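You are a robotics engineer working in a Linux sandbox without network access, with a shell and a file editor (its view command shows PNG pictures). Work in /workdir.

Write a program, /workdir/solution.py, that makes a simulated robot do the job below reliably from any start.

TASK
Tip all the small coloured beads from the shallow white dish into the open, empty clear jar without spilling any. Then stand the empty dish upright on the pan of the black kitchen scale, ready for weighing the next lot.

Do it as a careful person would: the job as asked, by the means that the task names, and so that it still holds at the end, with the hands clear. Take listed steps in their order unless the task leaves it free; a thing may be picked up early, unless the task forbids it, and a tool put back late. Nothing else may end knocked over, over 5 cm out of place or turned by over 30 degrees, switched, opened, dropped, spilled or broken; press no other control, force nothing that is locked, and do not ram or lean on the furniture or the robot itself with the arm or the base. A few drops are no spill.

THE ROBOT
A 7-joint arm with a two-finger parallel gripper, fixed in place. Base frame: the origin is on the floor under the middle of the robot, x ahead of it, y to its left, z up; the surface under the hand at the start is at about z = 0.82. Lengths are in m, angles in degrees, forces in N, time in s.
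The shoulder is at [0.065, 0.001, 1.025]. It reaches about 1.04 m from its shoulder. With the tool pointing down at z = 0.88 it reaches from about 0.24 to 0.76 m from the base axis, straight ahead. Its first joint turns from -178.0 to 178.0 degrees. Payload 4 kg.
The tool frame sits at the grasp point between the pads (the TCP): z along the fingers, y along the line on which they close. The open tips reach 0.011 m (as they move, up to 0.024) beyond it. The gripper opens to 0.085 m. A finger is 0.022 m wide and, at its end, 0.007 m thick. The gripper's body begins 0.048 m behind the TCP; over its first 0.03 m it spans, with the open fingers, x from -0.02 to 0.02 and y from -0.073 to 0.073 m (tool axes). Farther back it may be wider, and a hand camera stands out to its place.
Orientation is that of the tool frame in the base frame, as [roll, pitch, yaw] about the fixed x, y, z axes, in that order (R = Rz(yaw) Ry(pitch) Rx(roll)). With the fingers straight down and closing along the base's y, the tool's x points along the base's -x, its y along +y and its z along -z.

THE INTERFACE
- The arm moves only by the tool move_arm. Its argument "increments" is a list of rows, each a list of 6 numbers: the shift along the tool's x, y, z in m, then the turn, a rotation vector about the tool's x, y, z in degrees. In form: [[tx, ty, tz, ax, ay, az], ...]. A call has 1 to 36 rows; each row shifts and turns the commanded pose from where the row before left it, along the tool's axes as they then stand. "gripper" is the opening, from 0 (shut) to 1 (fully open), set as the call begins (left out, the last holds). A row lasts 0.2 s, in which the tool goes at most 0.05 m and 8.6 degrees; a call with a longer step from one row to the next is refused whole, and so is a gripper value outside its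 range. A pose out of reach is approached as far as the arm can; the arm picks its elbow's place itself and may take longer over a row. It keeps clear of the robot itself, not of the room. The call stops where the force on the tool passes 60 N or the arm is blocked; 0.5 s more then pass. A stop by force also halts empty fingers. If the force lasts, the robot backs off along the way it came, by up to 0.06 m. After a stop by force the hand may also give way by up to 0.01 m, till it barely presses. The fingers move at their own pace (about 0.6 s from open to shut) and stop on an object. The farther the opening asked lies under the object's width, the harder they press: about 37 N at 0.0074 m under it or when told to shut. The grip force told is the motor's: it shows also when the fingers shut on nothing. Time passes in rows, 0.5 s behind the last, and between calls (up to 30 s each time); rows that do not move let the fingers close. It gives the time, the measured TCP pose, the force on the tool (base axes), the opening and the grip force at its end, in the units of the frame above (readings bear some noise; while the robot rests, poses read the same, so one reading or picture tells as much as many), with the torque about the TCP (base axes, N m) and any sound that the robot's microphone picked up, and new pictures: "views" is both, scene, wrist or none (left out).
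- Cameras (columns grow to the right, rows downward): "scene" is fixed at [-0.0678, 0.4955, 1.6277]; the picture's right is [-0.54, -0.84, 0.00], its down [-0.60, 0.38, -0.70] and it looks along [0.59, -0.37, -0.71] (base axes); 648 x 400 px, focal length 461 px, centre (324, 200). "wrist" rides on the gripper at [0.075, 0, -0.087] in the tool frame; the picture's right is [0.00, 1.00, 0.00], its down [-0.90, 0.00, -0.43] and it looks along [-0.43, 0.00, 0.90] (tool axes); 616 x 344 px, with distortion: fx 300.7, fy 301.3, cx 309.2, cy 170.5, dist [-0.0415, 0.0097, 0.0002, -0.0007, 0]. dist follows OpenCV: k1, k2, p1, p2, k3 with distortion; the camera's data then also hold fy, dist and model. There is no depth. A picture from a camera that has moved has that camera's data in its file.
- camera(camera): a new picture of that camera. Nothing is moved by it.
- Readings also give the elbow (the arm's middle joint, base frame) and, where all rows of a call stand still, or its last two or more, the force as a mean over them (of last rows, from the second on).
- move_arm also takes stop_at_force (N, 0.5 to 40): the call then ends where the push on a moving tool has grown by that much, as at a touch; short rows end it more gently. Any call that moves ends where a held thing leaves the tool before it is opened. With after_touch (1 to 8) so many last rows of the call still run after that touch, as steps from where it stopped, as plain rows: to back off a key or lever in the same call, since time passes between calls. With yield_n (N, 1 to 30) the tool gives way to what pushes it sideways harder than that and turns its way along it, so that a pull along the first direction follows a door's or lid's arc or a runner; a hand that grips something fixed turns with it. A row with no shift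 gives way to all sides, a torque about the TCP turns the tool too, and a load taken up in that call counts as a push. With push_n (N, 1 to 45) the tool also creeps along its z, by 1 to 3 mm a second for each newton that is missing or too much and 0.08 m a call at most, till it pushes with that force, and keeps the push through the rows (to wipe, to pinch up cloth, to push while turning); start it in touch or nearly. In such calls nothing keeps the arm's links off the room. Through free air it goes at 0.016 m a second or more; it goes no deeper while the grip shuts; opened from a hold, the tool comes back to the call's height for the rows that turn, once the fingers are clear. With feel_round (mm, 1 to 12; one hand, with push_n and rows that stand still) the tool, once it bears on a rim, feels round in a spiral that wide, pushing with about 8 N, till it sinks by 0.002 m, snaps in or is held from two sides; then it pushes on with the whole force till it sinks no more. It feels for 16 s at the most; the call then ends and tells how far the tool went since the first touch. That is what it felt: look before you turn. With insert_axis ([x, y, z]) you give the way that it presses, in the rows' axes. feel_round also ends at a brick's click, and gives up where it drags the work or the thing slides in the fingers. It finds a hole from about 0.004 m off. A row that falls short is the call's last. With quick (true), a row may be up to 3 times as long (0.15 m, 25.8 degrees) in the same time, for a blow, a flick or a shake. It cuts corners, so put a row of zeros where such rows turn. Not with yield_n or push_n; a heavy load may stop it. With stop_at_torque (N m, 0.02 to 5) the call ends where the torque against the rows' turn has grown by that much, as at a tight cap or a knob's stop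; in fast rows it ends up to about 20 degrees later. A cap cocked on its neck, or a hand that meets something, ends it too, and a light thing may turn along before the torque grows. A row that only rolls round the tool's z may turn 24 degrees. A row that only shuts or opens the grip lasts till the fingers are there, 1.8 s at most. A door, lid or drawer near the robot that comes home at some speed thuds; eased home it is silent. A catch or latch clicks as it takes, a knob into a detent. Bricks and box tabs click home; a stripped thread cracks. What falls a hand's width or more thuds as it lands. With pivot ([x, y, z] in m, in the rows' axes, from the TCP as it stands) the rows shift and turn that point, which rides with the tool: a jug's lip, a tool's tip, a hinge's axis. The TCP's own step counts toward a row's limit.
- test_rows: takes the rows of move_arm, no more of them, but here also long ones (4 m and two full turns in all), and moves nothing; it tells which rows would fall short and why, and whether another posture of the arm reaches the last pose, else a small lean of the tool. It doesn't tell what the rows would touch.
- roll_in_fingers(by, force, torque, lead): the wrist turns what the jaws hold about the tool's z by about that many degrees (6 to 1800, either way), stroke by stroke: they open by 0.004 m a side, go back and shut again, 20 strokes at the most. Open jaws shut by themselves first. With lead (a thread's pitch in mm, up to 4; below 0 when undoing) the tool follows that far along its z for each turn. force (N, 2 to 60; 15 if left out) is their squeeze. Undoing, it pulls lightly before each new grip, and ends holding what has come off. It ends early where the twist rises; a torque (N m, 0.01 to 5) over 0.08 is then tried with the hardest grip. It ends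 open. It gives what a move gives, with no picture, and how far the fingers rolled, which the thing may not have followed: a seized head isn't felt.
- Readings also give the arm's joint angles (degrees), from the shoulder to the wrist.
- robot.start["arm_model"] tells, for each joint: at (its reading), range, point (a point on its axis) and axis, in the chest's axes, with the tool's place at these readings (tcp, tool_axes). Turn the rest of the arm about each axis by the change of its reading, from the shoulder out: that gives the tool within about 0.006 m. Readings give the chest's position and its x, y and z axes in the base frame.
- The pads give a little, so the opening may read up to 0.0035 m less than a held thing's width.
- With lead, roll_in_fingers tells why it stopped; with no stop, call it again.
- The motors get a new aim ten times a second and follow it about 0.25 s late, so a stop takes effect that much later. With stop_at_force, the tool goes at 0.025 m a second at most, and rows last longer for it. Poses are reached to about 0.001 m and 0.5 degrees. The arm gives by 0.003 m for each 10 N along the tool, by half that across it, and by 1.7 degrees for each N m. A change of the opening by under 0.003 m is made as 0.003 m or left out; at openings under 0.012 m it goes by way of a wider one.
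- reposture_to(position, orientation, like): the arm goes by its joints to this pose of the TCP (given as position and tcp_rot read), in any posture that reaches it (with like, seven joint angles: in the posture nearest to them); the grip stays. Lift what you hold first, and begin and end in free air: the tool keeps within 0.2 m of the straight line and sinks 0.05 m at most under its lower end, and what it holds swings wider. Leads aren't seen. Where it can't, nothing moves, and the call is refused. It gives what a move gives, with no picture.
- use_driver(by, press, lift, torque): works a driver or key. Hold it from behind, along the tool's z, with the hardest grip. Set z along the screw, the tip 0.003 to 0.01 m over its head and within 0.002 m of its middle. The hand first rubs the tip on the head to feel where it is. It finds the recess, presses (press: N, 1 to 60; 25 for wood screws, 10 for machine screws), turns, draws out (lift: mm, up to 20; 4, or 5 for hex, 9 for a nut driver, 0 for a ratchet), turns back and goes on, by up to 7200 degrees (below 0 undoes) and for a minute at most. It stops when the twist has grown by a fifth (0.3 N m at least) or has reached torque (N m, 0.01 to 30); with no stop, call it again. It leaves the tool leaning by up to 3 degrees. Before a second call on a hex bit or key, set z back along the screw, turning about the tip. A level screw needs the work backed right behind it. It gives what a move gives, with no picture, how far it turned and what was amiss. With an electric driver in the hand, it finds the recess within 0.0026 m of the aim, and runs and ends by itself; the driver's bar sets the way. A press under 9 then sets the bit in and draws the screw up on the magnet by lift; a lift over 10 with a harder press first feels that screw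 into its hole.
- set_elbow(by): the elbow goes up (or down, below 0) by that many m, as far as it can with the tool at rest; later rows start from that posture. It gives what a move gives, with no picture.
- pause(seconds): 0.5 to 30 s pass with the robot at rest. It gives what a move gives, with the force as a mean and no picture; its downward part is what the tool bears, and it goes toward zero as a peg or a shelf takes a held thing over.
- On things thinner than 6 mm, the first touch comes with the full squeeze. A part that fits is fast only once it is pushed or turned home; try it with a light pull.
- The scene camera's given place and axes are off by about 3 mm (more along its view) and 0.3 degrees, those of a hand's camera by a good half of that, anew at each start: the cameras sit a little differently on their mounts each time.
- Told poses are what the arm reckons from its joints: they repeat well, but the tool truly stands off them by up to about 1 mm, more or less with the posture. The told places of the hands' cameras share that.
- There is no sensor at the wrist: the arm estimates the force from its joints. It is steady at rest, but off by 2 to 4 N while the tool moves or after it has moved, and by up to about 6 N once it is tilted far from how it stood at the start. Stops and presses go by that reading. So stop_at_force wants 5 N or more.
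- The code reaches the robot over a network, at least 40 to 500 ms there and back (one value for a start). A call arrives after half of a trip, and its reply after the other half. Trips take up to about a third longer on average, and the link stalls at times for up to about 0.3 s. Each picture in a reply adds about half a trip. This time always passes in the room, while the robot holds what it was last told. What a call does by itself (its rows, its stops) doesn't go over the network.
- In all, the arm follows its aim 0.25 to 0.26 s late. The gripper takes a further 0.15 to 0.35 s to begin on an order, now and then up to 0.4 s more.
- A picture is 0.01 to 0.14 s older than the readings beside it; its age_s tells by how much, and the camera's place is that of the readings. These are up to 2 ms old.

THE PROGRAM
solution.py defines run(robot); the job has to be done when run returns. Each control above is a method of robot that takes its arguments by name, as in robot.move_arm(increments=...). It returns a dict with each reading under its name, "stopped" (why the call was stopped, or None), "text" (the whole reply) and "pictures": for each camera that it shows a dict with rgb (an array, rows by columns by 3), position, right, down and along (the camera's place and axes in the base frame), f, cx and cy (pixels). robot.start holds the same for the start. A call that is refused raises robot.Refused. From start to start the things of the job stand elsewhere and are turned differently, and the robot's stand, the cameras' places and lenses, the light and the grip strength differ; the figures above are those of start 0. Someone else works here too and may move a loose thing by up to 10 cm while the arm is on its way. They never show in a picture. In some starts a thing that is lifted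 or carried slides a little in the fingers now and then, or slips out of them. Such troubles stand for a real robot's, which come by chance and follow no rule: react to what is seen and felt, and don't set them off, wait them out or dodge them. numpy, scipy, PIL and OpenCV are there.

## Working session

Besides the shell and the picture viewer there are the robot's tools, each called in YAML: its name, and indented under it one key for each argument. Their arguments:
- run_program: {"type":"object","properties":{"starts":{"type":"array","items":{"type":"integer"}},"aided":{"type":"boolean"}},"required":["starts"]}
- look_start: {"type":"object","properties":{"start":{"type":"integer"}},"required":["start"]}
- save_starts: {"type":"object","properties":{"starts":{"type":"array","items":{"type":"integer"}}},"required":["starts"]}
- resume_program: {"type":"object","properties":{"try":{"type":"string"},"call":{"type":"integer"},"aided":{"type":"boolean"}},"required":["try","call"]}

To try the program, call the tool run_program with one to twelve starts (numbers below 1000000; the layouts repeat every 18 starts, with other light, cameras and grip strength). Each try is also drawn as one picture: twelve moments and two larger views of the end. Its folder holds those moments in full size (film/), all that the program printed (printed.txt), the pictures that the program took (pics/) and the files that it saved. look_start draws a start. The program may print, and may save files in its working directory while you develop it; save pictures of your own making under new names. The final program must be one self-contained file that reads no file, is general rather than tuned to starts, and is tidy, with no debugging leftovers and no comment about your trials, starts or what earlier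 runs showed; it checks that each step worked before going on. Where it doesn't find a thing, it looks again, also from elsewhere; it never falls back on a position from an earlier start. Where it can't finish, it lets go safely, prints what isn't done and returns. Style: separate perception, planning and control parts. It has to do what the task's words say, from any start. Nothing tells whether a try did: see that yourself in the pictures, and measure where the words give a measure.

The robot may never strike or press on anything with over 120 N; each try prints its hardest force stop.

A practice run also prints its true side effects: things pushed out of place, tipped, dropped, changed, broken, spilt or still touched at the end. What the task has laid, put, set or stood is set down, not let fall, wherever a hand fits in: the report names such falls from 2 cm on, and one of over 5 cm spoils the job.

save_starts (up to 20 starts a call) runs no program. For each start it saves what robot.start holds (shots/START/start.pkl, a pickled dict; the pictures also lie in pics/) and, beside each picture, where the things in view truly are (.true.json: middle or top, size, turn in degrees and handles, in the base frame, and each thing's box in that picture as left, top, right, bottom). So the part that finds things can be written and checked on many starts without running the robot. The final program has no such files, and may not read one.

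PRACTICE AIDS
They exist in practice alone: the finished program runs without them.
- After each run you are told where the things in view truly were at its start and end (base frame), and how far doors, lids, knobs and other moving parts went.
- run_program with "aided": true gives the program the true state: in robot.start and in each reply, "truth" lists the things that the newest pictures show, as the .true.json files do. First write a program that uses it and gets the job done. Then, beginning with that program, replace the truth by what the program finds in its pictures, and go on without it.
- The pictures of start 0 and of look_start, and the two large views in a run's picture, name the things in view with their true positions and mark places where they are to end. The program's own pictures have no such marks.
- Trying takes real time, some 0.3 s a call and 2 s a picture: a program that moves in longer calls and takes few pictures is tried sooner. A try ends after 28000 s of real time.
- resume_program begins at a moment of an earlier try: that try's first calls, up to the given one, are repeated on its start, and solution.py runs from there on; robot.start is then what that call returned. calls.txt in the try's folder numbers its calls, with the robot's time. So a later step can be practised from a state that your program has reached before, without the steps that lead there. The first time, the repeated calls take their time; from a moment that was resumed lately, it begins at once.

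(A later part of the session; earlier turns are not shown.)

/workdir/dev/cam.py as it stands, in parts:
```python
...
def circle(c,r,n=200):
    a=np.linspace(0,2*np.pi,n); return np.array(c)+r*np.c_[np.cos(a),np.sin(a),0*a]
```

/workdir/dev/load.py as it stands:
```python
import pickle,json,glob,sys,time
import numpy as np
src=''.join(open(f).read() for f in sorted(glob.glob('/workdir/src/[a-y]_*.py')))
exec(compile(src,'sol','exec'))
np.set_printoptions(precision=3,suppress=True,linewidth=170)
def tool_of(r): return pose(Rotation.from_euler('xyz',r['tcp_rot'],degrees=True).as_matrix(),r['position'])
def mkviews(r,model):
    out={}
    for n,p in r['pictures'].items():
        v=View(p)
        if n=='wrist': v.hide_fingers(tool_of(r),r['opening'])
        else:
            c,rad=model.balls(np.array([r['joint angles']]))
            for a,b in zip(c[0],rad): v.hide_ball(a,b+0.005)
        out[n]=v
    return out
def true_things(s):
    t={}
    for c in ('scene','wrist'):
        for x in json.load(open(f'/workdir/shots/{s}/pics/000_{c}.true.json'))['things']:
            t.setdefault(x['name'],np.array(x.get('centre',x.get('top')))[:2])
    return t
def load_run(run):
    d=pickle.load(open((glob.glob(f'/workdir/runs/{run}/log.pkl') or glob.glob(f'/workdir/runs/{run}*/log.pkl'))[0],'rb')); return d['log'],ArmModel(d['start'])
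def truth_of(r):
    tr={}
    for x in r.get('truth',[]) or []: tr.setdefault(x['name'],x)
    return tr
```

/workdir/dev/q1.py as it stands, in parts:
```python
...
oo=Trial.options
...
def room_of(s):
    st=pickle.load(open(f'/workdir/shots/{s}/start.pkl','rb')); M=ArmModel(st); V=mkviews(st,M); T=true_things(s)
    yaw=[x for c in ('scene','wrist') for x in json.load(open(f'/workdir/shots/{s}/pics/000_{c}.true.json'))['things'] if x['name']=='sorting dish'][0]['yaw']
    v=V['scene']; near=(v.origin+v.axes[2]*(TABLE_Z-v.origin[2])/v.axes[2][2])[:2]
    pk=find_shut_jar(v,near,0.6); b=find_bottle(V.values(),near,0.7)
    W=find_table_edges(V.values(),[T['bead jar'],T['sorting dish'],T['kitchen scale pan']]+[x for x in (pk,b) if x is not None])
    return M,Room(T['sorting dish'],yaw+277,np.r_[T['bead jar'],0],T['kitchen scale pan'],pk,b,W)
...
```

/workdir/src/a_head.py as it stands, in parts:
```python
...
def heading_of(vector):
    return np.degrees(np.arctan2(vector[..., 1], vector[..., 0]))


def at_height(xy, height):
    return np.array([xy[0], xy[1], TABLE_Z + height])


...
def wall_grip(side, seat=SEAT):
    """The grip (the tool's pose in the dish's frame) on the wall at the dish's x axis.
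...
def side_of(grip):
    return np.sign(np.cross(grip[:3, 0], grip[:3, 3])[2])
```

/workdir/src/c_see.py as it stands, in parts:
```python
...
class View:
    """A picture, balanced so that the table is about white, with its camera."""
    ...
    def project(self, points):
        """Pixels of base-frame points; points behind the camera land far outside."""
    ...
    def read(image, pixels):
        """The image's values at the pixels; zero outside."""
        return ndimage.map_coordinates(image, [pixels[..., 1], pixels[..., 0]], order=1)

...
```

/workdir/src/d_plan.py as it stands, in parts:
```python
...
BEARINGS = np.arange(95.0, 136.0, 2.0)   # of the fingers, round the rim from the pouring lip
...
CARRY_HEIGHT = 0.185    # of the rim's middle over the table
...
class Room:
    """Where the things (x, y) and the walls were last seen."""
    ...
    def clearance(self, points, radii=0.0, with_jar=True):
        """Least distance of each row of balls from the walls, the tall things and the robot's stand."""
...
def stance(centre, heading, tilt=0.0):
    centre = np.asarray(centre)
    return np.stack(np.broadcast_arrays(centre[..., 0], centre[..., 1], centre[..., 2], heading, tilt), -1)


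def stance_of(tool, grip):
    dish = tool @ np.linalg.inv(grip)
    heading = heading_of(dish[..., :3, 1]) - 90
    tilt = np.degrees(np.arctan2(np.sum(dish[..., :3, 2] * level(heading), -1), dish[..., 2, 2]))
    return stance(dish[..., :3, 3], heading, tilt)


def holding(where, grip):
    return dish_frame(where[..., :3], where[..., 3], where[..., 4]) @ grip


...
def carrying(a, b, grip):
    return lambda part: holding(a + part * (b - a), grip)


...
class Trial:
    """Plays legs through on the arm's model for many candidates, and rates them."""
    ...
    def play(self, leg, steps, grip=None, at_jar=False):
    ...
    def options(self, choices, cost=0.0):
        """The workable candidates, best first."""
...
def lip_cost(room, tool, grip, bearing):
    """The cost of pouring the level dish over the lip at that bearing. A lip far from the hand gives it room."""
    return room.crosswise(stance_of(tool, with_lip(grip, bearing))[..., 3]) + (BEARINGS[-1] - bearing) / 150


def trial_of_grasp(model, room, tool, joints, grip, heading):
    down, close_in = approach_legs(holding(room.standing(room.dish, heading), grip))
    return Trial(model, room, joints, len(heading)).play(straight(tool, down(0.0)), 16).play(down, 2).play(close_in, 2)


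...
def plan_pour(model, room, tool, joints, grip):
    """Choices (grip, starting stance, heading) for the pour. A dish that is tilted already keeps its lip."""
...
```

View /workdir/m.png

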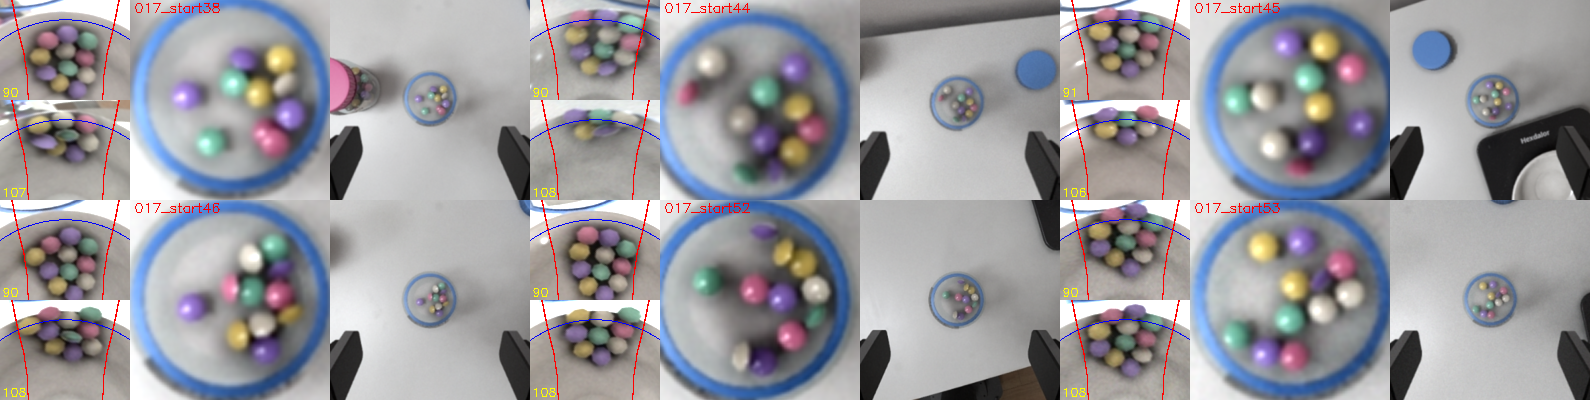

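```bash
cd /workdir && cat > dev/endview.py <<'E'
exec(open('/workdir/dev/load.py').read())
# the jar in the last few wrist pictures, large, and the last whole pictures
run=sys.argv[1]; L,M=load_run(run); row=[]
for e in L[-6:]:
    r=e['reply']; j=e['room']['jar']; v=View(r['pictures']['wrist']); p=v.project(at_height(j,0.01)); k=0.04*v.focal[0]/np.linalg.norm(v.origin-at_height(j,0.01))
    g=np.linspace(-k,k,210).astype(np.float32); X,Y=np.meshgrid(g+np.float32(p[0]),g+np.float32(p[1]))
    row.append(np.clip((cv2.remap(v.rgb[...,::-1].astype(np.float32),X,Y,cv2.INTER_CUBIC)-0.25)*330,0,255).astype(np.uint8))
top=np.hstack(row); r=L[-1]['reply']['pictures']; w=np.pad(r['wrist']['rgb'],((0,56),(0,0),(0,0)))
bot=np.hstack([w,r['scene']['rgb']])[:,:1260,::-1]
cv2.imwrite('/workdir/m.png',np.vstack([top,bot]))
E
python dev/endview.py 017_start38
```

```text
(no output)
```

View /workdir/m.png

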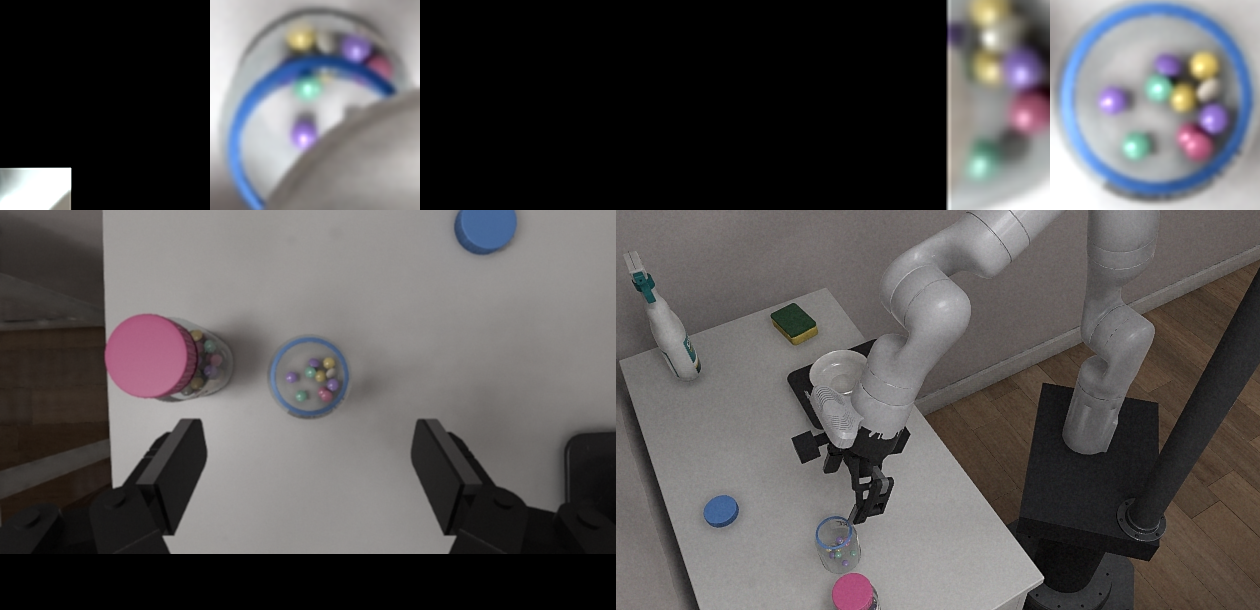

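```bash
cd /workdir && cat > dev/seq.py <<'E'
exec(open('/workdir/dev/load.py').read())
# crops round the jar through the pour
run=sys.argv[1]; L,M=load_run(run); ims=[]
idx=[i for i,e in enumerate(L) if e['by']=='tip'][-8:]; idx+= [idx[-1]+1,len(L)-1]
for i in idx:
    e=L[i]; r=e['reply']; j=e['room']['jar']; v=View(r['pictures']['wrist']); p=v.project(at_height(j,0.055)); k=0.065*v.focal[0]/np.linalg.norm(v.origin-at_height(j,0.055))
    g=np.linspace(-k,k,300).astype(np.float32); X,Y=np.meshgrid(g+np.float32(p[0]),g+np.float32(p[1]))
    im=np.clip((cv2.remap(v.rgb[...,::-1].astype(np.float32),X,Y,cv2.INTER_CUBIC)-0.15)*250,0,255).astype(np.uint8)
    if e['grip'] is not None: cv2.putText(im,'%.0f'%stance_of(tool_of(r),e['grip'])[4],(2,16),0,0.6,(0,0,255),1)
    ims.append(im)
cv2.imwrite('/workdir/m.png',np.vstack([np.hstack(ims[:5]),np.hstack(ims[5:])]))
E
python dev/seq.py 017_start38
```

```text
(no output)
```

View /workdir/m.png

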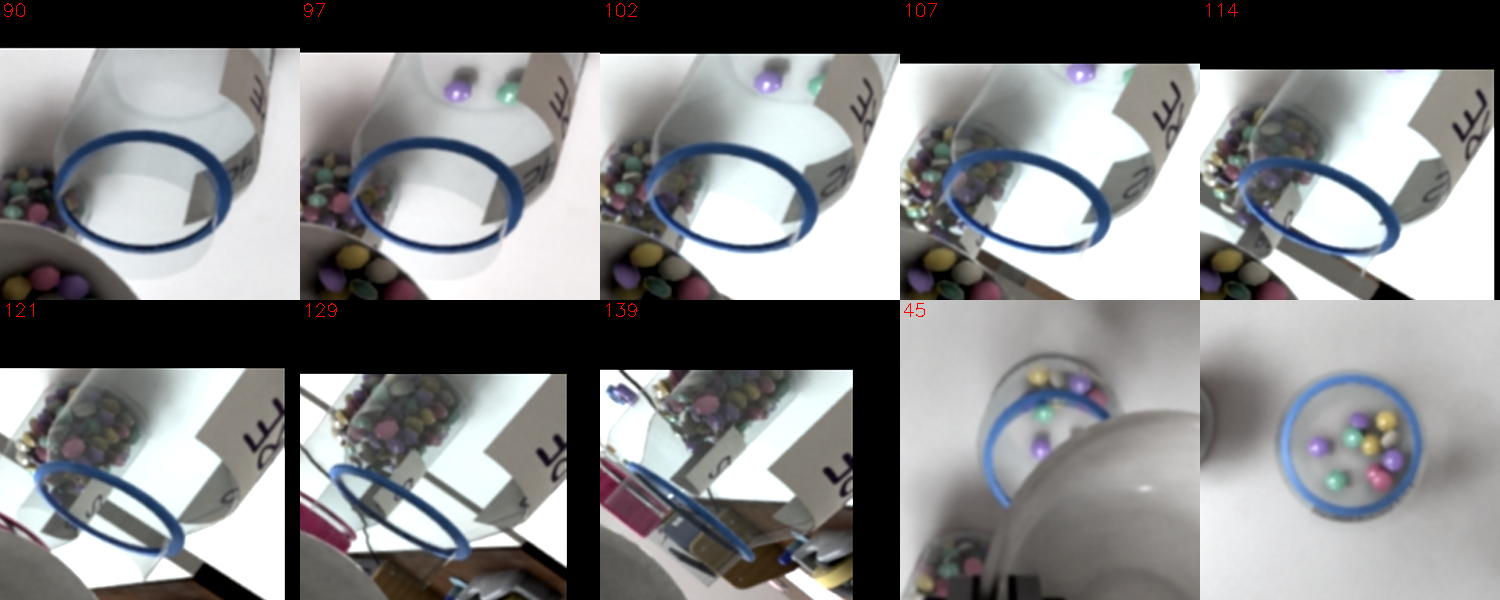

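```bash
cd /workdir && ls runs/017_start38 runs/017_start38/film && python - <<'E'
exec(open('/workdir/dev/load.py').read())
L,M=load_run('017_start38')
ims=[L[i]['reply']['pictures']['wrist']['rgb'] for i in (-6,-5,-4,-3,-2,-1)]
ims=[np.clip(im.astype(float)*220/np.percentile(im,90),0,255).astype(np.uint8) for im in ims]
cv2.imwrite('/workdir/m.png',np.vstack([np.hstack(ims[:3]),np.hstack(ims[3:])])[...,::-1])
E
```

```text
runs/017_start38:
calls.txt
film
film.png
log.pkl
pics
printed.txt
solution.py
trace.txt

runs/017_start38/film:
00_0s.png
01_16s.png
02_35s.png
03_54s.png
04_64s.png
05_84s.png
06_98s.png
07_115s.png
08_131s.png
09_152s.png
10_174s.png
11_182s.png
```

View /workdir/m.png

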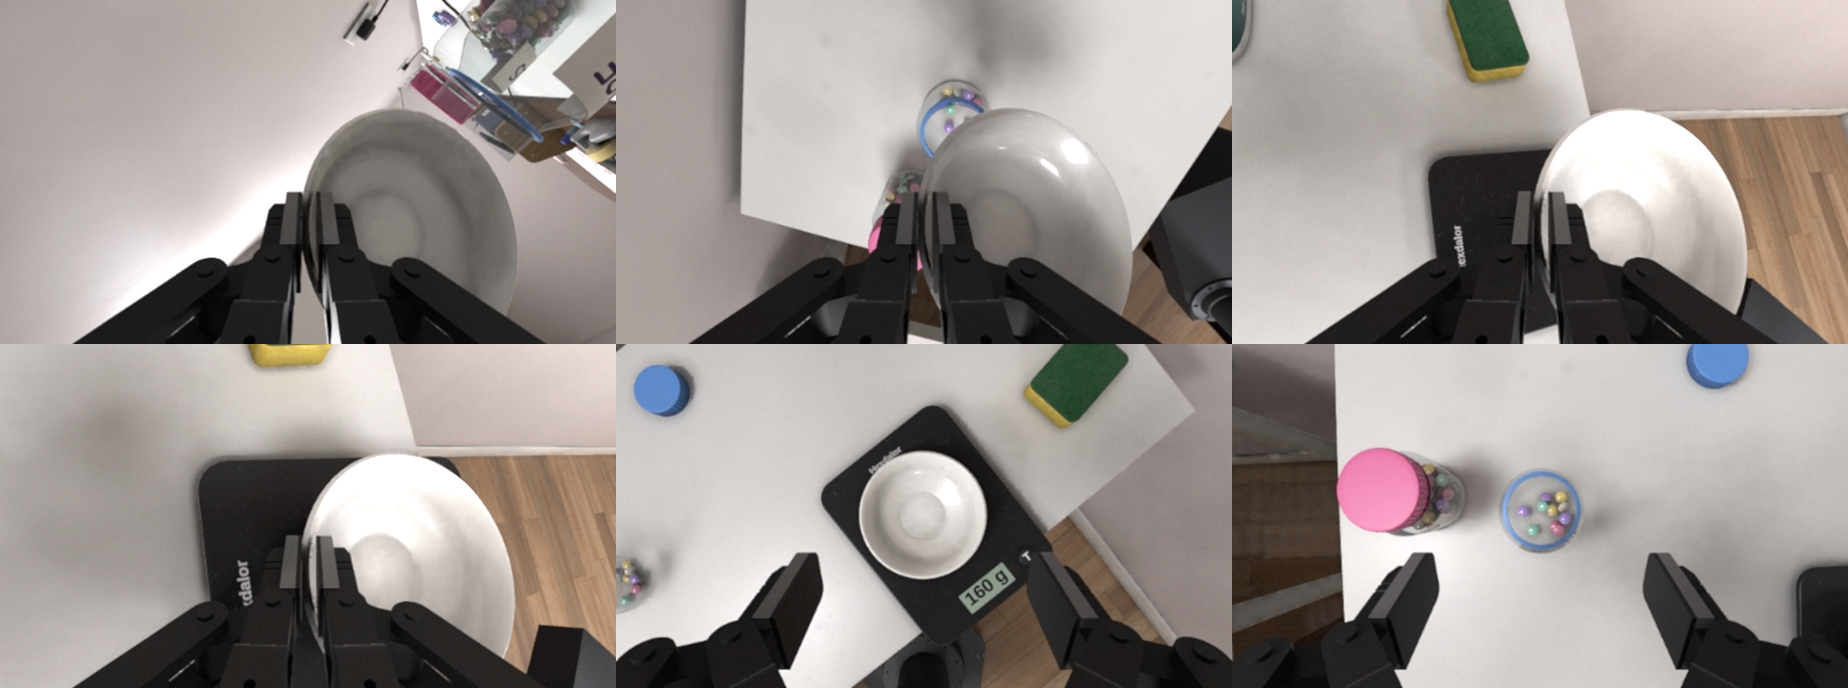

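run_program:
  starts: [1800,2701,3603,4504,5405,6306,7207,8111,9012,9913,10814,11715]
  aided: true

```text
start 1800: the program ran to its end; ended at 161 s after 61 calls; force stops 0; side effects: none; picture: runs/018_start1800/film.png
truly, at the start (base frame, m): sorting dish middle [0.371, 0.343, 0.841], turned 115.0 degrees; bead jar middle [0.555, 0.284, 0.869], turned -128.0 degrees; kitchen scale pan top [0.637, 0.071, 0.838], turned -45.0 degrees; jar lid middle [0.455, 0.497, 0.914], turned -45.0 degrees; kitchen scale middle [0.624, 0.059, 0.829], turned -45.0 degrees
truly, at the end (base frame, m): sorting dish middle [0.634, 0.074, 0.859], turned -160.0 degrees; bead jar middle [0.555, 0.284, 0.869], turned -128.0 degrees; kitchen scale pan top [0.637, 0.071, 0.838], turned -45.0 degrees; jar lid middle [0.658, 0.304, 0.827], turned -45.0 degrees; jar lid middle [0.455, 0.497, 0.914], turned -45.0 degrees; bead jar middle [0.455, 0.497, 0.869], turned -45.0 degrees; kitchen scale middle [0.624, 0.059, 0.829], turned -45.0 degrees; top craft chest drawer middle [0.532, 0.107, 0.696], slid to 0.0 (shut 0.0, open 0.373)
truly, parts that move: top craft chest drawer slides from 0 (shut) to 373 (open) mm: 0 at the start, 0 to 0 on the way, 0 at the end; kitchen scale tare button slides from 0 (shut) to 2 (open) mm: -0 at the start, -0 to -0 on the way, -0 at the end; spray bottle trigger turns from 0 (shut) to 20 (open) degrees: -0 at the start, -0 to -0 on the way, -0 at the end; second craft chest drawer slides from 0 (shut) to 373 (open) mm: 0 at the start, 0 to 0 on the way, 0 at the end
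Done: emptying the dish into the jar.
Done: standing the dish on the pan.

start 2701: the program ran to its end; ended at 163 s after 61 calls; force stops 0; side effects: none; picture: runs/018_start2701/film.png
truly, at the start (base frame, m): sorting dish middle [0.364, 0.475, 0.841], turned 39.0 degrees; bead jar middle [0.35, 0.267, 0.869], turned 179.0 degrees; kitchen scale pan top [0.642, 0.147, 0.838], turned -45.0 degrees; kitchen scale tare button middle [0.607, 0.035, 0.839], slid to -0.0 (shut 0.0, open 0.002)
truly, at the end (base frame, m): sorting dish middle [0.641, 0.147, 0.859], turned 21.0 degrees; bead jar middle [0.35, 0.267, 0.869], turned 179.0 degrees; kitchen scale pan top [0.642, 0.147, 0.838], turned -45.0 degrees; jar lid middle [0.622, 0.34, 0.827], turned -45.0 degrees; jar lid middle [0.459, 0.573, 0.914], turned -45.0 degrees; top craft chest drawer middle [0.496, 0.143, 0.696], slid to 0.0 (shut 0.0, open 0.373); kitchen scale middle [0.629, 0.135, 0.829], turned -45.0 degrees; bead jar middle [0.459, 0.573, 0.869], turned -45.0 degrees
truly, parts that move: kitchen scale tare button slides from 0 (shut) to 2 (open) mm: -0 at the start, -0 to -0 on the way, -0 at the end; top craft chest drawer slides from 0 (shut) to 373 (open) mm: 0 at the start, 0 to 0 on the way, 0 at the end; spray bottle trigger turns from 0 (shut) to 20 (open) degrees: -0 at the start, -0 to -0 on the way, -0 at the end; second craft chest drawer slides from 0 (shut) to 373 (open) mm: 0 at the start, 0 to 0 on the way, 0 at the end
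Done: emptying the dish into the jar.
Done: standing the dish on the pan.

start 3603: the program ran to its end; ended at 203 s after 82 calls; force stops 0; side effects: none; picture: runs/018_start3603/film.png
truly, at the start (base frame, m): sorting dish middle [0.318, 0.255, 0.841], turned 144.0 degrees; bead jar middle [0.428, 0.339, 0.869], turned -35.0 degrees; kitchen scale pan top [0.645, 0.15, 0.838], turned -45.0 degrees
truly, at the end (base frame, m): sorting dish middle [0.645, 0.15, 0.859], turned 177.0 degrees; bead jar middle [0.428, 0.339, 0.869], turned -35.0 degrees; kitchen scale pan top [0.645, 0.15, 0.838], turned -45.0 degrees; jar lid middle [0.462, 0.576, 0.914], turned -45.0 degrees; bead jar middle [0.462, 0.576, 0.869], turned -45.0 degrees; jar lid middle [0.657, 0.375, 0.827], turned -45.0 degrees; kitchen scale middle [0.632, 0.137, 0.829], turned -45.0 degrees; top craft chest drawer middle [0.531, 0.178, 0.696], slid to 0.0 (shut 0.0, open 0.373)
truly, parts that move: kitchen scale tare button slides from 0 (shut) to 2 (open) mm: -0 at the start, -0 to -0 on the way, -0 at the end; top craft chest drawer slides from 0 (shut) to 373 (open) mm: 0 at the start, 0 to 0 on the way, 0 at the end; second craft chest drawer slides from 0 (shut) to 373 (open) mm: 0 at the start, 0 to 0 on the way, 0 at the end; spray bottle trigger turns from 0 (shut) to 20 (open) degrees: -0 at the start, -0 to -0 on the way, -0 at the end
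Done: emptying the dish into the jar.
Done: standing the dish on the pan.

start 4504: the program ran to its end; ended at 288 s after 99 calls; force stops 0; side effects: none; picture: runs/018_start4504/film.png
truly, at the start (base frame, m): sorting dish middle [0.264, 0.431, 0.841], turned -76.0 degrees; bead jar middle [0.602, 0.514, 0.869], turned -57.0 degrees; kitchen scale pan top [0.649, 0.225, 0.838], turned -45.0 degrees
truly, at the end (base frame, m): sorting dish middle [0.264, 0.431, 0.841], turned -76.0 degrees; bead jar middle [0.602, 0.514, 0.869], turned -57.0 degrees; kitchen scale pan top [0.649, 0.225, 0.838], turned -45.0 degrees; jar lid middle [0.657, 0.446, 0.827], turned -45.0 degrees; jar lid middle [0.466, 0.651, 0.914], turned -45.0 degrees; bead jar middle [0.466, 0.651, 0.869], turned -45.0 degrees; kitchen scale middle [0.636, 0.212, 0.829], turned -45.0 degrees; top craft chest drawer middle [0.531, 0.249, 0.696], slid to 0.0 (shut 0.0, open 0.373); kitchen scale tare button middle [0.614, 0.113, 0.839], slid to -0.0 (shut 0.0, open 0.002); spray bottle trigger middle [0.872, 0.175, 1.045], turned to -0.0 degrees (shut 0.0, open 20.0)
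truly, parts that move: top craft chest drawer slides from 0 (shut) to 373 (open) mm: 0 at the start, 0 to 0 on the way, 0 at the end; kitchen scale tare button slides from 0 (shut) to 2 (open) mm: -0 at the start, -0 to -0 on the way, -0 at the end; spray bottle trigger turns from 0 (shut) to 20 (open) degrees: -0 at the start, -0 to -0 on the way, -0 at the end
Trouble: there is no safe way to take the dish.
Trouble: there is no safe way to take the dish.
Trouble: there is no safe way to take the dish.
Trouble: there is no safe way to take the dish.
Trouble: there is no safe way to take the dish.
Trouble: there is no safe way to take the dish.
Trouble: there is no safe way to take the dish.
Trouble: there is no safe way to take the dish.
Trouble: there is no safe way to take the dish.
Trouble: there is no safe way to take the dish.
Trouble: there is no safe way to take the dish.
Trouble: there is no safe way to take the dish.
Trouble: there is no safe way to take the dish.
Trouble: there is no safe way to take the dish.
Trouble: there is no safe way to take the dish.
Trouble: there is no safe way to take the dish.
Not done: emptying the dish into the jar.
Not done: standing the dish on the pan.

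start 5405: the program ran to its end; ended at 179 s after 62 calls; force stops 0; side effects: none; picture: runs/018_start5405/film.png
truly, at the start (base frame, m): sorting dish middle [0.278, 0.359, 0.841], turned 112.0 degrees; bead jar middle [0.423, 0.224, 0.869], turned -130.0 degrees; kitchen scale pan top [0.643, 0.219, 0.838], turned -45.0 degrees
truly, at the end (base frame, m): sorting dish middle [0.642, 0.219, 0.859], turned -168.0 degrees; bead jar middle [0.423, 0.224, 0.869], turned -130.0 degrees; kitchen scale tare button middle [0.609, 0.107, 0.839], slid to -0.0 (shut 0.0, open 0.002); kitchen scale middle [0.631, 0.207, 0.829], turned -45.0 degrees; top craft chest drawer middle [0.496, 0.214, 0.696], slid to 0.0 (shut 0.0, open 0.373); jar lid middle [0.622, 0.41, 0.827], turned -45.0 degrees; sponge middle [0.686, -0.049, 0.836]; jar lid middle [0.461, 0.645, 0.914], turned -45.0 degrees
truly, parts that move: kitchen scale tare button slides from 0 (shut) to 2 (open) mm: -0 at the start, -0 to -0 on the way, -0 at the end; top craft chest drawer slides from 0 (shut) to 373 (open) mm: 0 at the start, 0 to 0 on the way, 0 at the end; spray bottle trigger turns from 0 (shut) to 20 (open) degrees: -0 at the start, -0 to -0 on the way, -0 at the end; second craft chest drawer slides from 0 (shut) to 373 (open) mm: 0 at the start, 0 to 0 on the way, 0 at the end
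Done: emptying the dish into the jar.
Done: standing the dish on the pan.

start 6306: the program ran to its end; ended at 149 s after 61 calls; force stops 0; side effects: none; picture: runs/018_start6306/film.png
truly, at the start (base frame, m): sorting dish middle [0.346, 0.293, 0.841], turned 61.0 degrees; bead jar middle [0.523, 0.426, 0.869], turned 35.0 degrees; kitchen scale pan top [0.663, 0.169, 0.838], turned -45.0 degrees
truly, at the end (base frame, m): sorting dish middle [0.66, 0.169, 0.859], turned 34.0 degrees; bead jar middle [0.523, 0.426, 0.869], turned 35.0 degrees; kitchen scale pan top [0.663, 0.169, 0.838], turned -45.0 degrees; jar lid middle [0.481, 0.594, 0.914], turned -45.0 degrees; bead jar middle [0.481, 0.594, 0.869], turned -45.0 degrees; jar lid middle [0.657, 0.375, 0.827], turned -45.0 degrees; kitchen scale middle [0.65, 0.156, 0.829], turned -45.0 degrees
truly, parts that move: top craft chest drawer slides from 0 (shut) to 373 (open) mm: 0 at the start, 0 to 0 on the way, 0 at the end; kitchen scale tare button slides from 0 (shut) to 2 (open) mm: -0 at the start, -0 to -0 on the way, -0 at the end; spray bottle trigger turns from 0 (shut) to 20 (open) degrees: -0 at the start, -0 to -0 on the way, -0 at the end
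Done: emptying the dish into the jar.
Done: standing the dish on the pan.

start 7207: the program ran to its end; ended at 159 s after 61 calls; force stops 0; side effects: none; picture: runs/018_start7207/film.png
truly, at the start (base frame, m): sorting dish middle [0.251, 0.436, 0.841], turned -92.0 degrees; bead jar middle [0.435, 0.34, 0.869], turned 81.0 degrees; kitchen scale pan top [0.598, 0.107, 0.838], turned -45.0 degrees; jar lid middle [0.415, 0.532, 0.914], turned -45.0 degrees
truly, at the end (base frame, m): sorting dish middle [0.598, 0.107, 0.859], turned 145.0 degrees; bead jar middle [0.435, 0.34, 0.869], turned 81.0 degrees; kitchen scale pan top [0.598, 0.107, 0.838], turned -45.0 degrees; jar lid middle [0.415, 0.532, 0.914], turned -45.0 degrees; bead jar middle [0.415, 0.532, 0.869], turned -45.0 degrees; jar lid middle [0.622, 0.41, 0.827], turned -45.0 degrees; kitchen scale middle [0.585, 0.094, 0.829], turned -45.0 degrees; top craft chest drawer middle [0.496, 0.213, 0.696], slid to 0.0 (shut 0.0, open 0.373); kitchen scale tare button middle [0.563, -0.006, 0.839], slid to -0.0 (shut 0.0, open 0.002)
truly, parts that move: top craft chest drawer slides from 0 (shut) to 373 (open) mm: 0 at the start, 0 to 0 on the way, 0 at the end; second craft chest drawer slides from 0 (shut) to 373 (open) mm: 0 at the start, 0 to 0 on the way, 0 at the end; spray bottle trigger turns from 0 (shut) to 20 (open) degrees: -0 at the start, -0 to -0 on the way, -0 at the end; kitchen scale tare button slides from 0 (shut) to 2 (open) mm: -0 at the start, -0 to -0 on the way, -0 at the end
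Done: emptying the dish into the jar.
Done: standing the dish on the pan.

start 8111: the program ran to its end; ended at 163 s after 61 calls; force stops 0; side effects: none; picture: runs/018_start8111/film.png
truly, at the start (base frame, m): sorting dish middle [0.467, 0.015, 0.841], turned -9.0 degrees; bead jar middle [0.621, -0.061, 0.869], turned -179.0 degrees; kitchen scale pan top [0.448, -0.365, 0.838], turned -90.0 degrees; kitchen scale tare button middle [0.344, -0.42, 0.839], slid to -0.0 (shut 0.0, open 0.002); kitchen scale middle [0.43, -0.365, 0.829], turned -90.0 degrees; sponge middle [0.4, -0.52, 0.836]
truly, at the end (base frame, m): sorting dish middle [0.445, -0.365, 0.859], turned -43.0 degrees; bead jar middle [0.621, -0.061, 0.869], turned -179.0 degrees; jar lid middle [0.62, 0.065, 0.914], turned -90.0 degrees; bead jar middle [0.62, 0.065, 0.869], turned -90.0 degrees; jar lid middle [0.68, -0.15, 0.827], turned -90.0 degrees; kitchen scale middle [0.43, -0.365, 0.829], turned -90.0 degrees; spray bottle trigger middle [0.64, -0.493, 1.045], turned to -0.0 degrees (shut 0.0, open 20.0)
truly, parts that move: kitchen scale tare button slides from 0 (shut) to 2 (open) mm: -0 at the start, -0 to -0 on the way, -0 at the end; spray bottle trigger turns from 0 (shut) to 20 (open) degrees: -0 at the start, -0 to -0 on the way, -0 at the end
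Done: emptying the dish into the jar.
Done: standing the dish on the pan.

start 9012: the program ran to its end; ended at 179 s after 63 calls; force stops 0; side effects: none; picture: runs/018_start9012/film.png
truly, at the start (base frame, m): sorting dish middle [0.199, 0.412, 0.841], turned -106.0 degrees; bead jar middle [0.31, 0.253, 0.869], turned -91.0 degrees; kitchen scale pan top [0.521, 0.097, 0.838], turned -45.0 degrees; kitchen scale tare button middle [0.486, -0.015, 0.839], slid to -0.0 (shut 0.0, open 0.002); kitchen scale middle [0.508, 0.084, 0.829], turned -45.0 degrees
truly, at the end (base frame, m): sorting dish middle [0.519, 0.095, 0.859], turned -166.0 degrees; bead jar middle [0.31, 0.253, 0.869], turned -91.0 degrees; kitchen scale pan top [0.521, 0.097, 0.838], turned -45.0 degrees; jar lid middle [0.338, 0.523, 0.914], turned -45.0 degrees; bead jar middle [0.338, 0.523, 0.869], turned -45.0 degrees; kitchen scale middle [0.508, 0.084, 0.829], turned -45.0 degrees; kitchen scale tare button middle [0.486, -0.015, 0.839], slid to -0.0 (shut 0.0, open 0.002); top craft chest drawer middle [0.496, 0.214, 0.696], slid to 0.0 (shut 0.0, open 0.373); jar lid middle [0.622, 0.41, 0.827], turned -45.0 degrees
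truly, parts that move: kitchen scale tare button slides from 0 (shut) to 2 (open) mm: -0 at the start, -0 to -0 on the way, -0 at the end; top craft chest drawer slides from 0 (shut) to 373 (open) mm: 0 at the start, 0 to 0 on the way, 0 at the end; spray bottle trigger turns from 0 (shut) to 20 (open) degrees: -0 at the start, -0 to -0 on the way, -0 at the end; second craft chest drawer slides from 0 (shut) to 373 (open) mm: 0 at the start, 0 to 0 on the way, 0 at the end
Done: emptying the dish into the jar.
Done: standing the dish on the pan.

start 9913: the program ran to its end; ended at 161 s after 61 calls; force stops 0; side effects: none; picture: runs/018_start9913/film.png
truly, at the start (base frame, m): sorting dish middle [0.271, 0.346, 0.841], turned 69.0 degrees; bead jar middle [0.31, 0.195, 0.869], turned 124.0 degrees; kitchen scale pan top [0.566, 0.072, 0.838], turned -45.0 degrees; kitchen scale tare button middle [0.532, -0.041, 0.839], slid to -0.0 (shut 0.0, open 0.002); kitchen scale middle [0.554, 0.059, 0.829], turned -45.0 degrees
truly, at the end (base frame, m): sorting dish middle [0.566, 0.07, 0.859], turned 11.0 degrees; bead jar middle [0.31, 0.195, 0.869], turned 124.0 degrees; kitchen scale pan top [0.566, 0.072, 0.838], turned -45.0 degrees; jar lid middle [0.384, 0.497, 0.914], turned -45.0 degrees; bead jar middle [0.384, 0.497, 0.869], turned -45.0 degrees; kitchen scale middle [0.554, 0.059, 0.829], turned -45.0 degrees; kitchen scale tare button middle [0.532, -0.041, 0.839], slid to -0.0 (shut 0.0, open 0.002); top craft chest drawer middle [0.531, 0.178, 0.696], slid to 0.0 (shut 0.0, open 0.373); jar lid middle [0.657, 0.375, 0.827], turned -45.0 degrees
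truly, parts that move: kitchen scale tare button slides from 0 (shut) to 2 (open) mm: -0 at the start, -0 to -0 on the way, -0 at the end; top craft chest drawer slides from 0 (shut) to 373 (open) mm: 0 at the start, 0 to 0 on the way, 0 at the end; second craft chest drawer slides from 0 (shut) to 373 (open) mm: 0 at the start, 0 to 0 on the way, 0 at the end
Done: emptying the dish into the jar.
Done: standing the dish on the pan.

start 10814: the program ran to its end; ended at 142 s after 61 calls; force stops 0; side effects: none; picture: runs/018_start10814/film.png
truly, at the start (base frame, m): sorting dish middle [0.546, 0.429, 0.841], turned 124.0 degrees; bead jar middle [0.45, 0.362, 0.869], turned -42.0 degrees; kitchen scale pan top [0.642, 0.133, 0.838], turned -45.0 degrees; kitchen scale middle [0.629, 0.12, 0.829], turned -45.0 degrees; kitchen scale tare button middle [0.607, 0.021, 0.839], slid to -0.0 (shut 0.0, open 0.002); jar lid middle [0.46, 0.559, 0.914], turned -45.0 degrees
truly, at the end (base frame, m): sorting dish middle [0.64, 0.132, 0.859], turned 84.0 degrees; bead jar middle [0.45, 0.362, 0.869], turned -42.0 degrees; kitchen scale pan top [0.642, 0.133, 0.838], turned -45.0 degrees; jar lid middle [0.46, 0.559, 0.914], turned -45.0 degrees; bead jar middle [0.46, 0.559, 0.869], turned -45.0 degrees; kitchen scale middle [0.629, 0.12, 0.829], turned -45.0 degrees; jar lid middle [0.728, 0.375, 0.827], turned -45.0 degrees; top craft chest drawer middle [0.602, 0.178, 0.696], slid to 0.0 (shut 0.0, open 0.373); kitchen scale tare button middle [0.607, 0.021, 0.839], slid to -0.0 (shut 0.0, open 0.002)
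truly, parts that move: kitchen scale tare button slides from 0 (shut) to 2 (open) mm: -0 at the start, -0 to -0 on the way, -0 at the end; top craft chest drawer slides from 0 (shut) to 373 (open) mm: 0 at the start, 0 to 0 on the way, 0 at the end; spray bottle trigger turns from 0 (shut) to 20 (open) degrees: -0 at the start, -0 to -0 on the way, -0 at the end; second craft chest drawer slides from 0 (shut) to 373 (open) mm: 0 at the start, 0 to 0 on the way, 0 at the end
Done: emptying the dish into the jar.
Done: standing the dish on the pan.

start 11715: the program ran to its end; ended at 146 s after 61 calls; force stops 0; side effects: none; picture: runs/018_start11715/film.png
truly, at the start (base frame, m): sorting dish middle [0.269, 0.43, 0.841], turned -105.0 degrees; bead jar middle [0.485, 0.197, 0.869], turned -127.0 degrees; kitchen scale pan top [0.584, 0.05, 0.838], turned -45.0 degrees; kitchen scale tare button middle [0.549, -0.063, 0.839], slid to -0.0 (shut 0.0, open 0.002); kitchen scale middle [0.571, 0.037, 0.829], turned -45.0 degrees
truly, at the end (base frame, m): sorting dish middle [0.584, 0.049, 0.859], turned -163.0 degrees; bead jar middle [0.485, 0.197, 0.869], turned -127.0 degrees; kitchen scale pan top [0.584, 0.05, 0.838], turned -45.0 degrees; kitchen scale middle [0.571, 0.037, 0.829], turned -45.0 degrees; jar lid middle [0.622, 0.34, 0.827], turned -45.0 degrees; jar lid middle [0.401, 0.475, 0.914], turned -45.0 degrees; top craft chest drawer middle [0.496, 0.143, 0.696], slid to 0.0 (shut 0.0, open 0.373); kitchen scale tare button middle [0.549, -0.063, 0.839], slid to -0.0 (shut 0.0, open 0.002); bead jar middle [0.401, 0.475, 0.869], turned -45.0 degrees; spray bottle trigger middle [0.837, 0.069, 1.045], turned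 to -0.0 degrees (shut 0.0, open 20.0); sponge middle [0.686, -0.12, 0.836]; spray bottle middle [0.863, 0.043, 0.955], turned -45.0 degrees
truly, parts that move: kitchen scale tare button slides from 0 (shut) to 2 (open) mm: -0 at the start, -0 to -0 on the way, -0 at the end; top craft chest drawer slides from 0 (shut) to 373 (open) mm: 0 at the start, 0 to 0 on the way, 0 at the end; spray bottle trigger turns from 0 (shut) to 20 (open) degrees: -0 at the start, -0 to -0 on the way, -0 at the end; second craft chest drawer slides from 0 (shut) to 373 (open) mm: 0 at the start, 0 to 0 on the way, 0 at the end
Done: emptying the dish into the jar.
Done: standing the dish on the pan.
```

```bash
cd /workdir && python dev/heap.py 018; head -12 runs/018_start4504/trace.txt; grep -h -E "RECOVER|test_rows|SHORT" runs/018*/trace.txt | sort | uniq -c
```

```text
018_start1800 plan pour side 1 b 101 mis 1 h 152  seat [16. 33.]
018_start2701 plan pour side 1 b 141 mis -1 h -65  seat [19. 40.]
018_start3603 plan pour side 1 b 101 mis -1 h -90  seat [22. 40.]
018_start4504 RECOVER Trouble('there is no safe way to take the dish') RECOVER Trouble('there is no safe way to take the dish') RECOVER Trouble('there is no safe way to take the dish') RECOVER Trouble('there is no safe way to take the dish') RECOVER Trouble('there is no safe way to take the dish') RECOVER Trouble('there is no safe way to take the dish') RECOVER Trouble('there is no safe way to take the dish') RECOVER Trouble('there is no safe way to take the dish') RECOVER Trouble('there is no safe way to take the dish') RECOVER Trouble('there is no safe way to take the dish') RECOVER Trouble('there is no safe way to take the dish') RECOVER Trouble('there is no safe way to take the dish') RECOVER Trouble('there is no safe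 way to take the dish') RECOVER Trouble('there is no safe way to take the dish') RECOVER Trouble('there is no safe way to take the dish') RECOVER Trouble('there is no safe way to take the dish') seat 
018_start5405 plan pour side 1 b 101 mis -3 h -95  seat [17. 18.]
018_start6306 plan pour side 1 b 141 mis -0 h -63  seat [16. 30.]
018_start7207 plan pour side 1 b 124 mis -0 h -185  seat [19. 31.]
018_start8111 plan pour side 1 b 141 mis 2 h -111  seat [19. 35.]
018_start9012 plan pour side -1 b -141 mis -5 h -435  seat [19. 40.]
018_start9913 plan pour side 1 b 125 mis -1 h -75  seat [22. 38.]
018_start10814 plan pour side -1 b -101 mis 3 h -27  seat [20. 39.]
018_start11715 plan pour side 1 b 103 mis 1 h -228  seat [22. 41.]
 0 c2 t10 survey DISH(1.9,1.1) JAR(4.8,2.3) PAN(1.0,-2.4) shut(0.467,0.645) beads
 1 c5 t16 look_at DISH(1.0,0.6) jar(4.8,2.3) pan(1.0,-2.4) beads
  RECOVER Trouble('there is no safe way to take the dish')
 2 c8 t28 survey DISH(1.7,0.9) JAR(4.4,2.2) PAN(-1.0,-2.4) shut(0.464,0.645) beads
 3 c11 t33 look_at DISH(1.0,0.6) jar(4.4,2.2) pan(-1.0,-2.4) beads
  RECOVER Trouble('there is no safe way to take the dish')
 4 c14 t46 survey DISH(1.7,0.9) JAR(4.6,2.2) PAN(-1.0,-2.4) shut(0.467,0.648) beads
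 5 c17 t52 look_at DISH(1.0,0.4) jar(4.6,2.2) pan(-1.0,-2.4) beads
  RECOVER Trouble('there is no safe way to take the dish')
 6 c20 t64 survey DISH(1.7,0.9) JAR(4.3,1.8) PAN(-1.0,-2.4) shut(0.464,0.645) beads
 7 c23 t70 look_at DISH(0.9,0.7) jar(4.3,1.8) pan(-1.0,-2.4) beads
  RECOVER Trouble('there is no safe way to take the dish')
     16   RECOVER Trouble('there is no safe way to take the dish')
```

View /workdir/m.png

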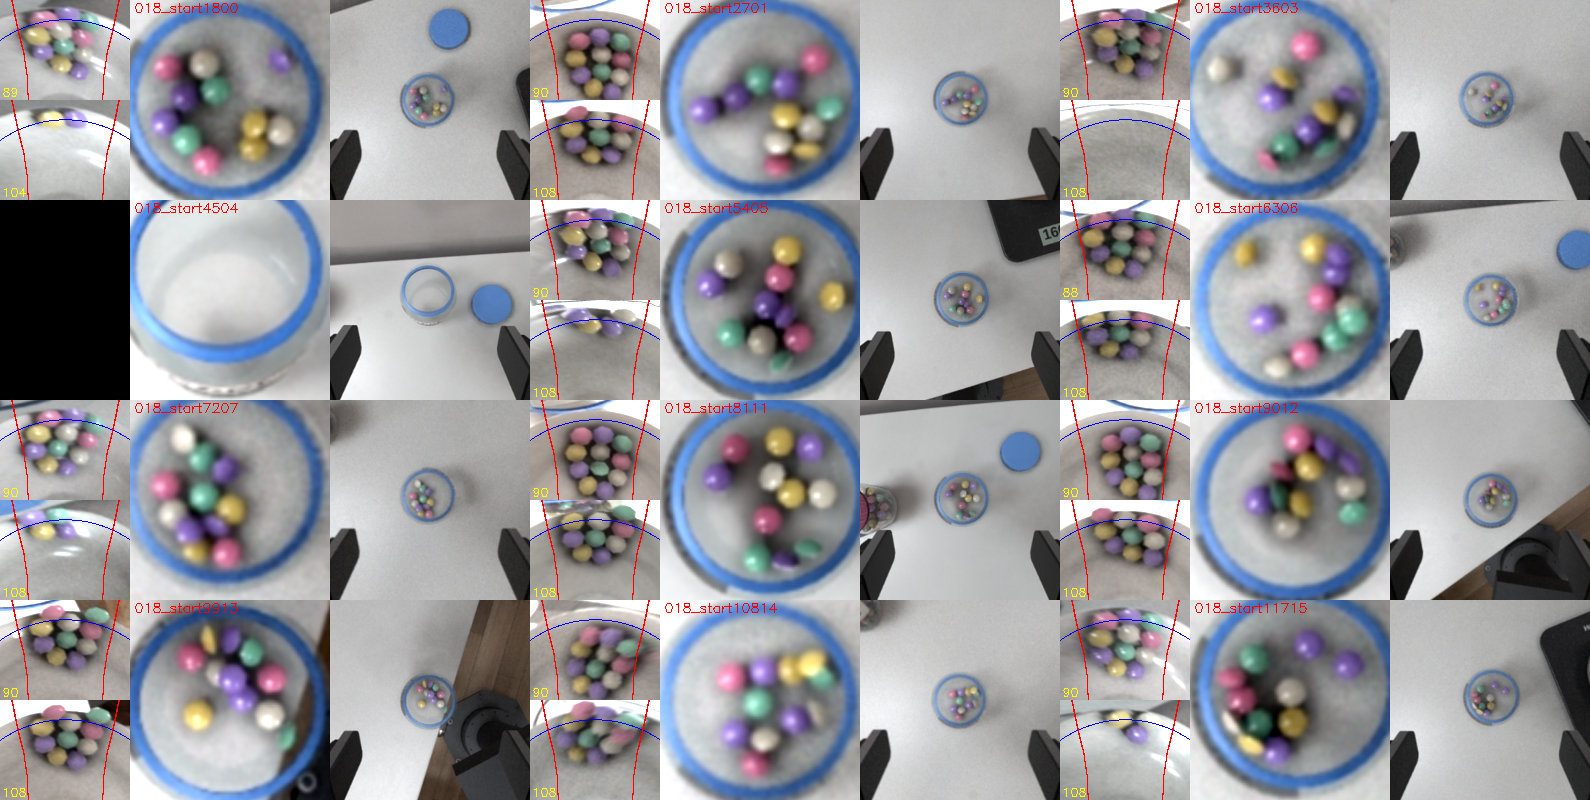

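```bash
cd /workdir && cat > dev/q2.py <<'E'
exec(open('/workdir/dev/q1.py').read().split("if __name__")[0])
L,M=load_run('018_start4504'); e=L[2]; room=Room(**e['room']); room=Room(**L[4]['room']) if L[4]['room']['jar'] is not None else Room(**L[3]['room'])
room.heap=-76+277
print(room); r=L[3]['reply']; tool=tool_of(r); q=np.array(r['joint angles'])
M0,r0=room_of(4); print(r0)
last={}
def op(self,ch,c=0.):
    last['t']=self; return oo(self,ch,c)
Trial.options=op
heading=np.arange(-180,180,7.5)
for grip in (wall_grip(1),wall_grip(-1)):
    standing,lifted=room.standing(room.dish,heading),stance(at_height(room.dish,CARRY_HEIGHT),heading)
    t=trial_of_grasp(M,room,tool,q,grip,heading).play(carrying(standing,lifted,grip),3,grip)
    least=lip_cost(room,holding(lifted,grip)[:,None],grip,BEARINGS).min(1)
    O=t.options(range(len(heading)),least); print('side',side_of(grip),[heading[o.choice] for o in O])
    for o in O[::3]:
        P=plan_pour(M,room,o.route[-1],o.joints,grip); T=last['t']
        sc=np.minimum.reduce([(T.margin-3)/200,T.clearance-0.006,T.headroom-0.026,(0.006-T.miss)*3]); k=np.argsort(-sc)[:3]
        print(heading[o.choice],len(P),['h%.0f m%.0f c%.3f h%.3f x%.3f'%(heading_of(T.poses[-1][i][:3,2]),T.margin[i],T.clearance[i],T.headroom[i],T.miss[i]) for i in k])
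E
python dev/q2.py
```

```text
Room(dish=array([0.266, 0.432]), heap=201, jar=array([ 0.606,  0.516, -0.001]), pan=array([0.648, 0.223]), shut_jar=array([0.464, 0.645]), bottle=array([0.878, 0.145]), walls=[(array([0.664, 0.748]), np.float64(0.8221191481155414)), (array([ 0.748, -0.664]), np.float64(0.6566176565398569))])
Room(dish=array([0.264, 0.431]), heap=201.0, jar=array([0.602, 0.514, 0.   ]), pan=array([0.649, 0.225]), shut_jar=array([0.462, 0.65 ]), bottle=array([0.865, 0.16 ]), walls=[(array([0.709, 0.706]), np.float64(0.853264641970365)), (array([ 0.706, -0.709]), np.float64(0.6205669792553634))])
side 1.0 [np.float64(-67.5), np.float64(-60.0), np.float64(-75.0), np.float64(-82.5), np.float64(-90.0), np.float64(-97.5), np.float64(-105.0), np.float64(-112.5), np.float64(-120.0), np.float64(82.5), np.float64(90.0), np.float64(75.0), np.float64(97.5), np.float64(105.0), np.float64(67.5), np.float64(112.5), np.float64(120.0), np.float64(127.5), np.float64(142.5), np.float64(135.0), np.float64(150.0), np.float64(157.5), np.float64(165.0)]
-67.5 0 ['h-30 m18 c-0.012 h0.036 x0.000', 'h-20 m19 c-0.016 h0.039 x0.000', 'h-10 m19 c-0.020 h0.041 x0.000']
-82.5 0 ['h-25 m23 c-0.013 h0.037 x0.000', 'h-35 m12 c-0.015 h0.034 x0.001', 'h-15 m23 c-0.018 h0.041 x0.000']
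-105.0 0 ['h-27 m25 c-0.012 h0.037 x0.000', 'h-17 m30 c-0.017 h0.040 x0.000', 'h-7 m30 c-0.021 h0.041 x0.000']
82.5 0 ['h16 m0 c-0.037 h0.041 x0.090', 'h6 m0 c-0.035 h0.041 x0.094', 'h-4 m0 c-0.031 h-0.121 x0.103']
97.5 0 ['h21 m0 c-0.038 h0.041 x0.080', 'h11 m0 c-0.036 h0.041 x0.089', 'h21 m0 c-0.038 h0.041 x0.094']
112.5 0 ['h16 m0 c-0.037 h0.041 x0.090', 'h6 m0 c-0.035 h0.041 x0.096', 'h-4 m0 c-0.031 h-0.121 x0.104']
142.5 0 ['h16 m0 c-0.037 h0.041 x0.091', 'h26 m0 c-0.038 h0.041 x0.095', 'h6 m0 c-0.035 h0.041 x0.102']
157.5 0 ['h-25 m22 c-0.013 h0.038 x0.001', 'h-35 m11 c-0.015 h0.034 x0.001', 'h-15 m31 c-0.018 h0.041 x0.001']
side -1.0 [np.float64(60.0), np.float64(45.0), np.float64(52.5), np.float64(37.5), np.float64(30.0), np.float64(22.5), np.float64(15.0), np.float64(7.5), np.float64(0.0), np.float64(-7.5), np.float64(-15.0), np.float64(-22.5), np.float64(-30.0)]
60.0 0 ['h87 m0 c-0.036 h-0.114 x0.108', 'h127 m0 c-0.018 h-0.043 x0.109', 'h97 m0 c-0.033 h-0.116 x0.129']
37.5 0 ['h124 m0 c-0.020 h0.017 x0.095', 'h94 m0 c-0.034 h0.041 x0.110', 'h84 m0 c-0.036 h-0.113 x0.113']
15.0 0 ['h72 m0 c-0.038 h0.041 x0.082', 'h122 m0 c-0.020 h0.034 x0.086', 'h82 m0 c-0.037 h0.041 x0.086']
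-7.5 0 ['h69 m0 c-0.038 h0.041 x0.079', 'h59 m0 c-0.038 h0.041 x0.081', 'h79 m0 c-0.038 h0.041 x0.082']
-30.0 0 ['h67 m0 c-0.038 h0.041 x0.069', 'h57 m0 c-0.038 h0.041 x0.088', 'h77 m0 c-0.038 h0.041 x0.089']
```

```bash
cd /workdir && cat > dev/q3.py <<'E'
exec(open('/workdir/dev/load.py').read())
L,M=load_run(sys.argv[1]); room=Room(**L[1]['room']); print(room.walls)
r=L[0]['reply']; V=mkviews(r,M); ims=[]
for n,v in V.items():
    im=np.clip(v.rgb[...,::-1]*210,0,255).astype(np.uint8).copy()
    for (nn,off) in room.walls:
        t=np.array([-nn[1],nn[0]]); P=np.array([at_height(nn*off+t*s,0) for s in np.arange(-0.8,0.8,0.02)])
        for p in v.project(P): cv2.circle(im,tuple(int(x) for x in np.round(p)),1,(0,0,255),-1)
    ims.append(np.pad(im,((0,400-im.shape[0]),(0,0),(0,0))))
cv2.imwrite('/workdir/m.png',np.hstack(ims))
E
python dev/q3.py 018_start4504
```

```text
[(array([0.664, 0.748]), np.float64(0.8240962241788529)), (array([ 0.748, -0.664]), np.float64(0.6574985007676191))]
```

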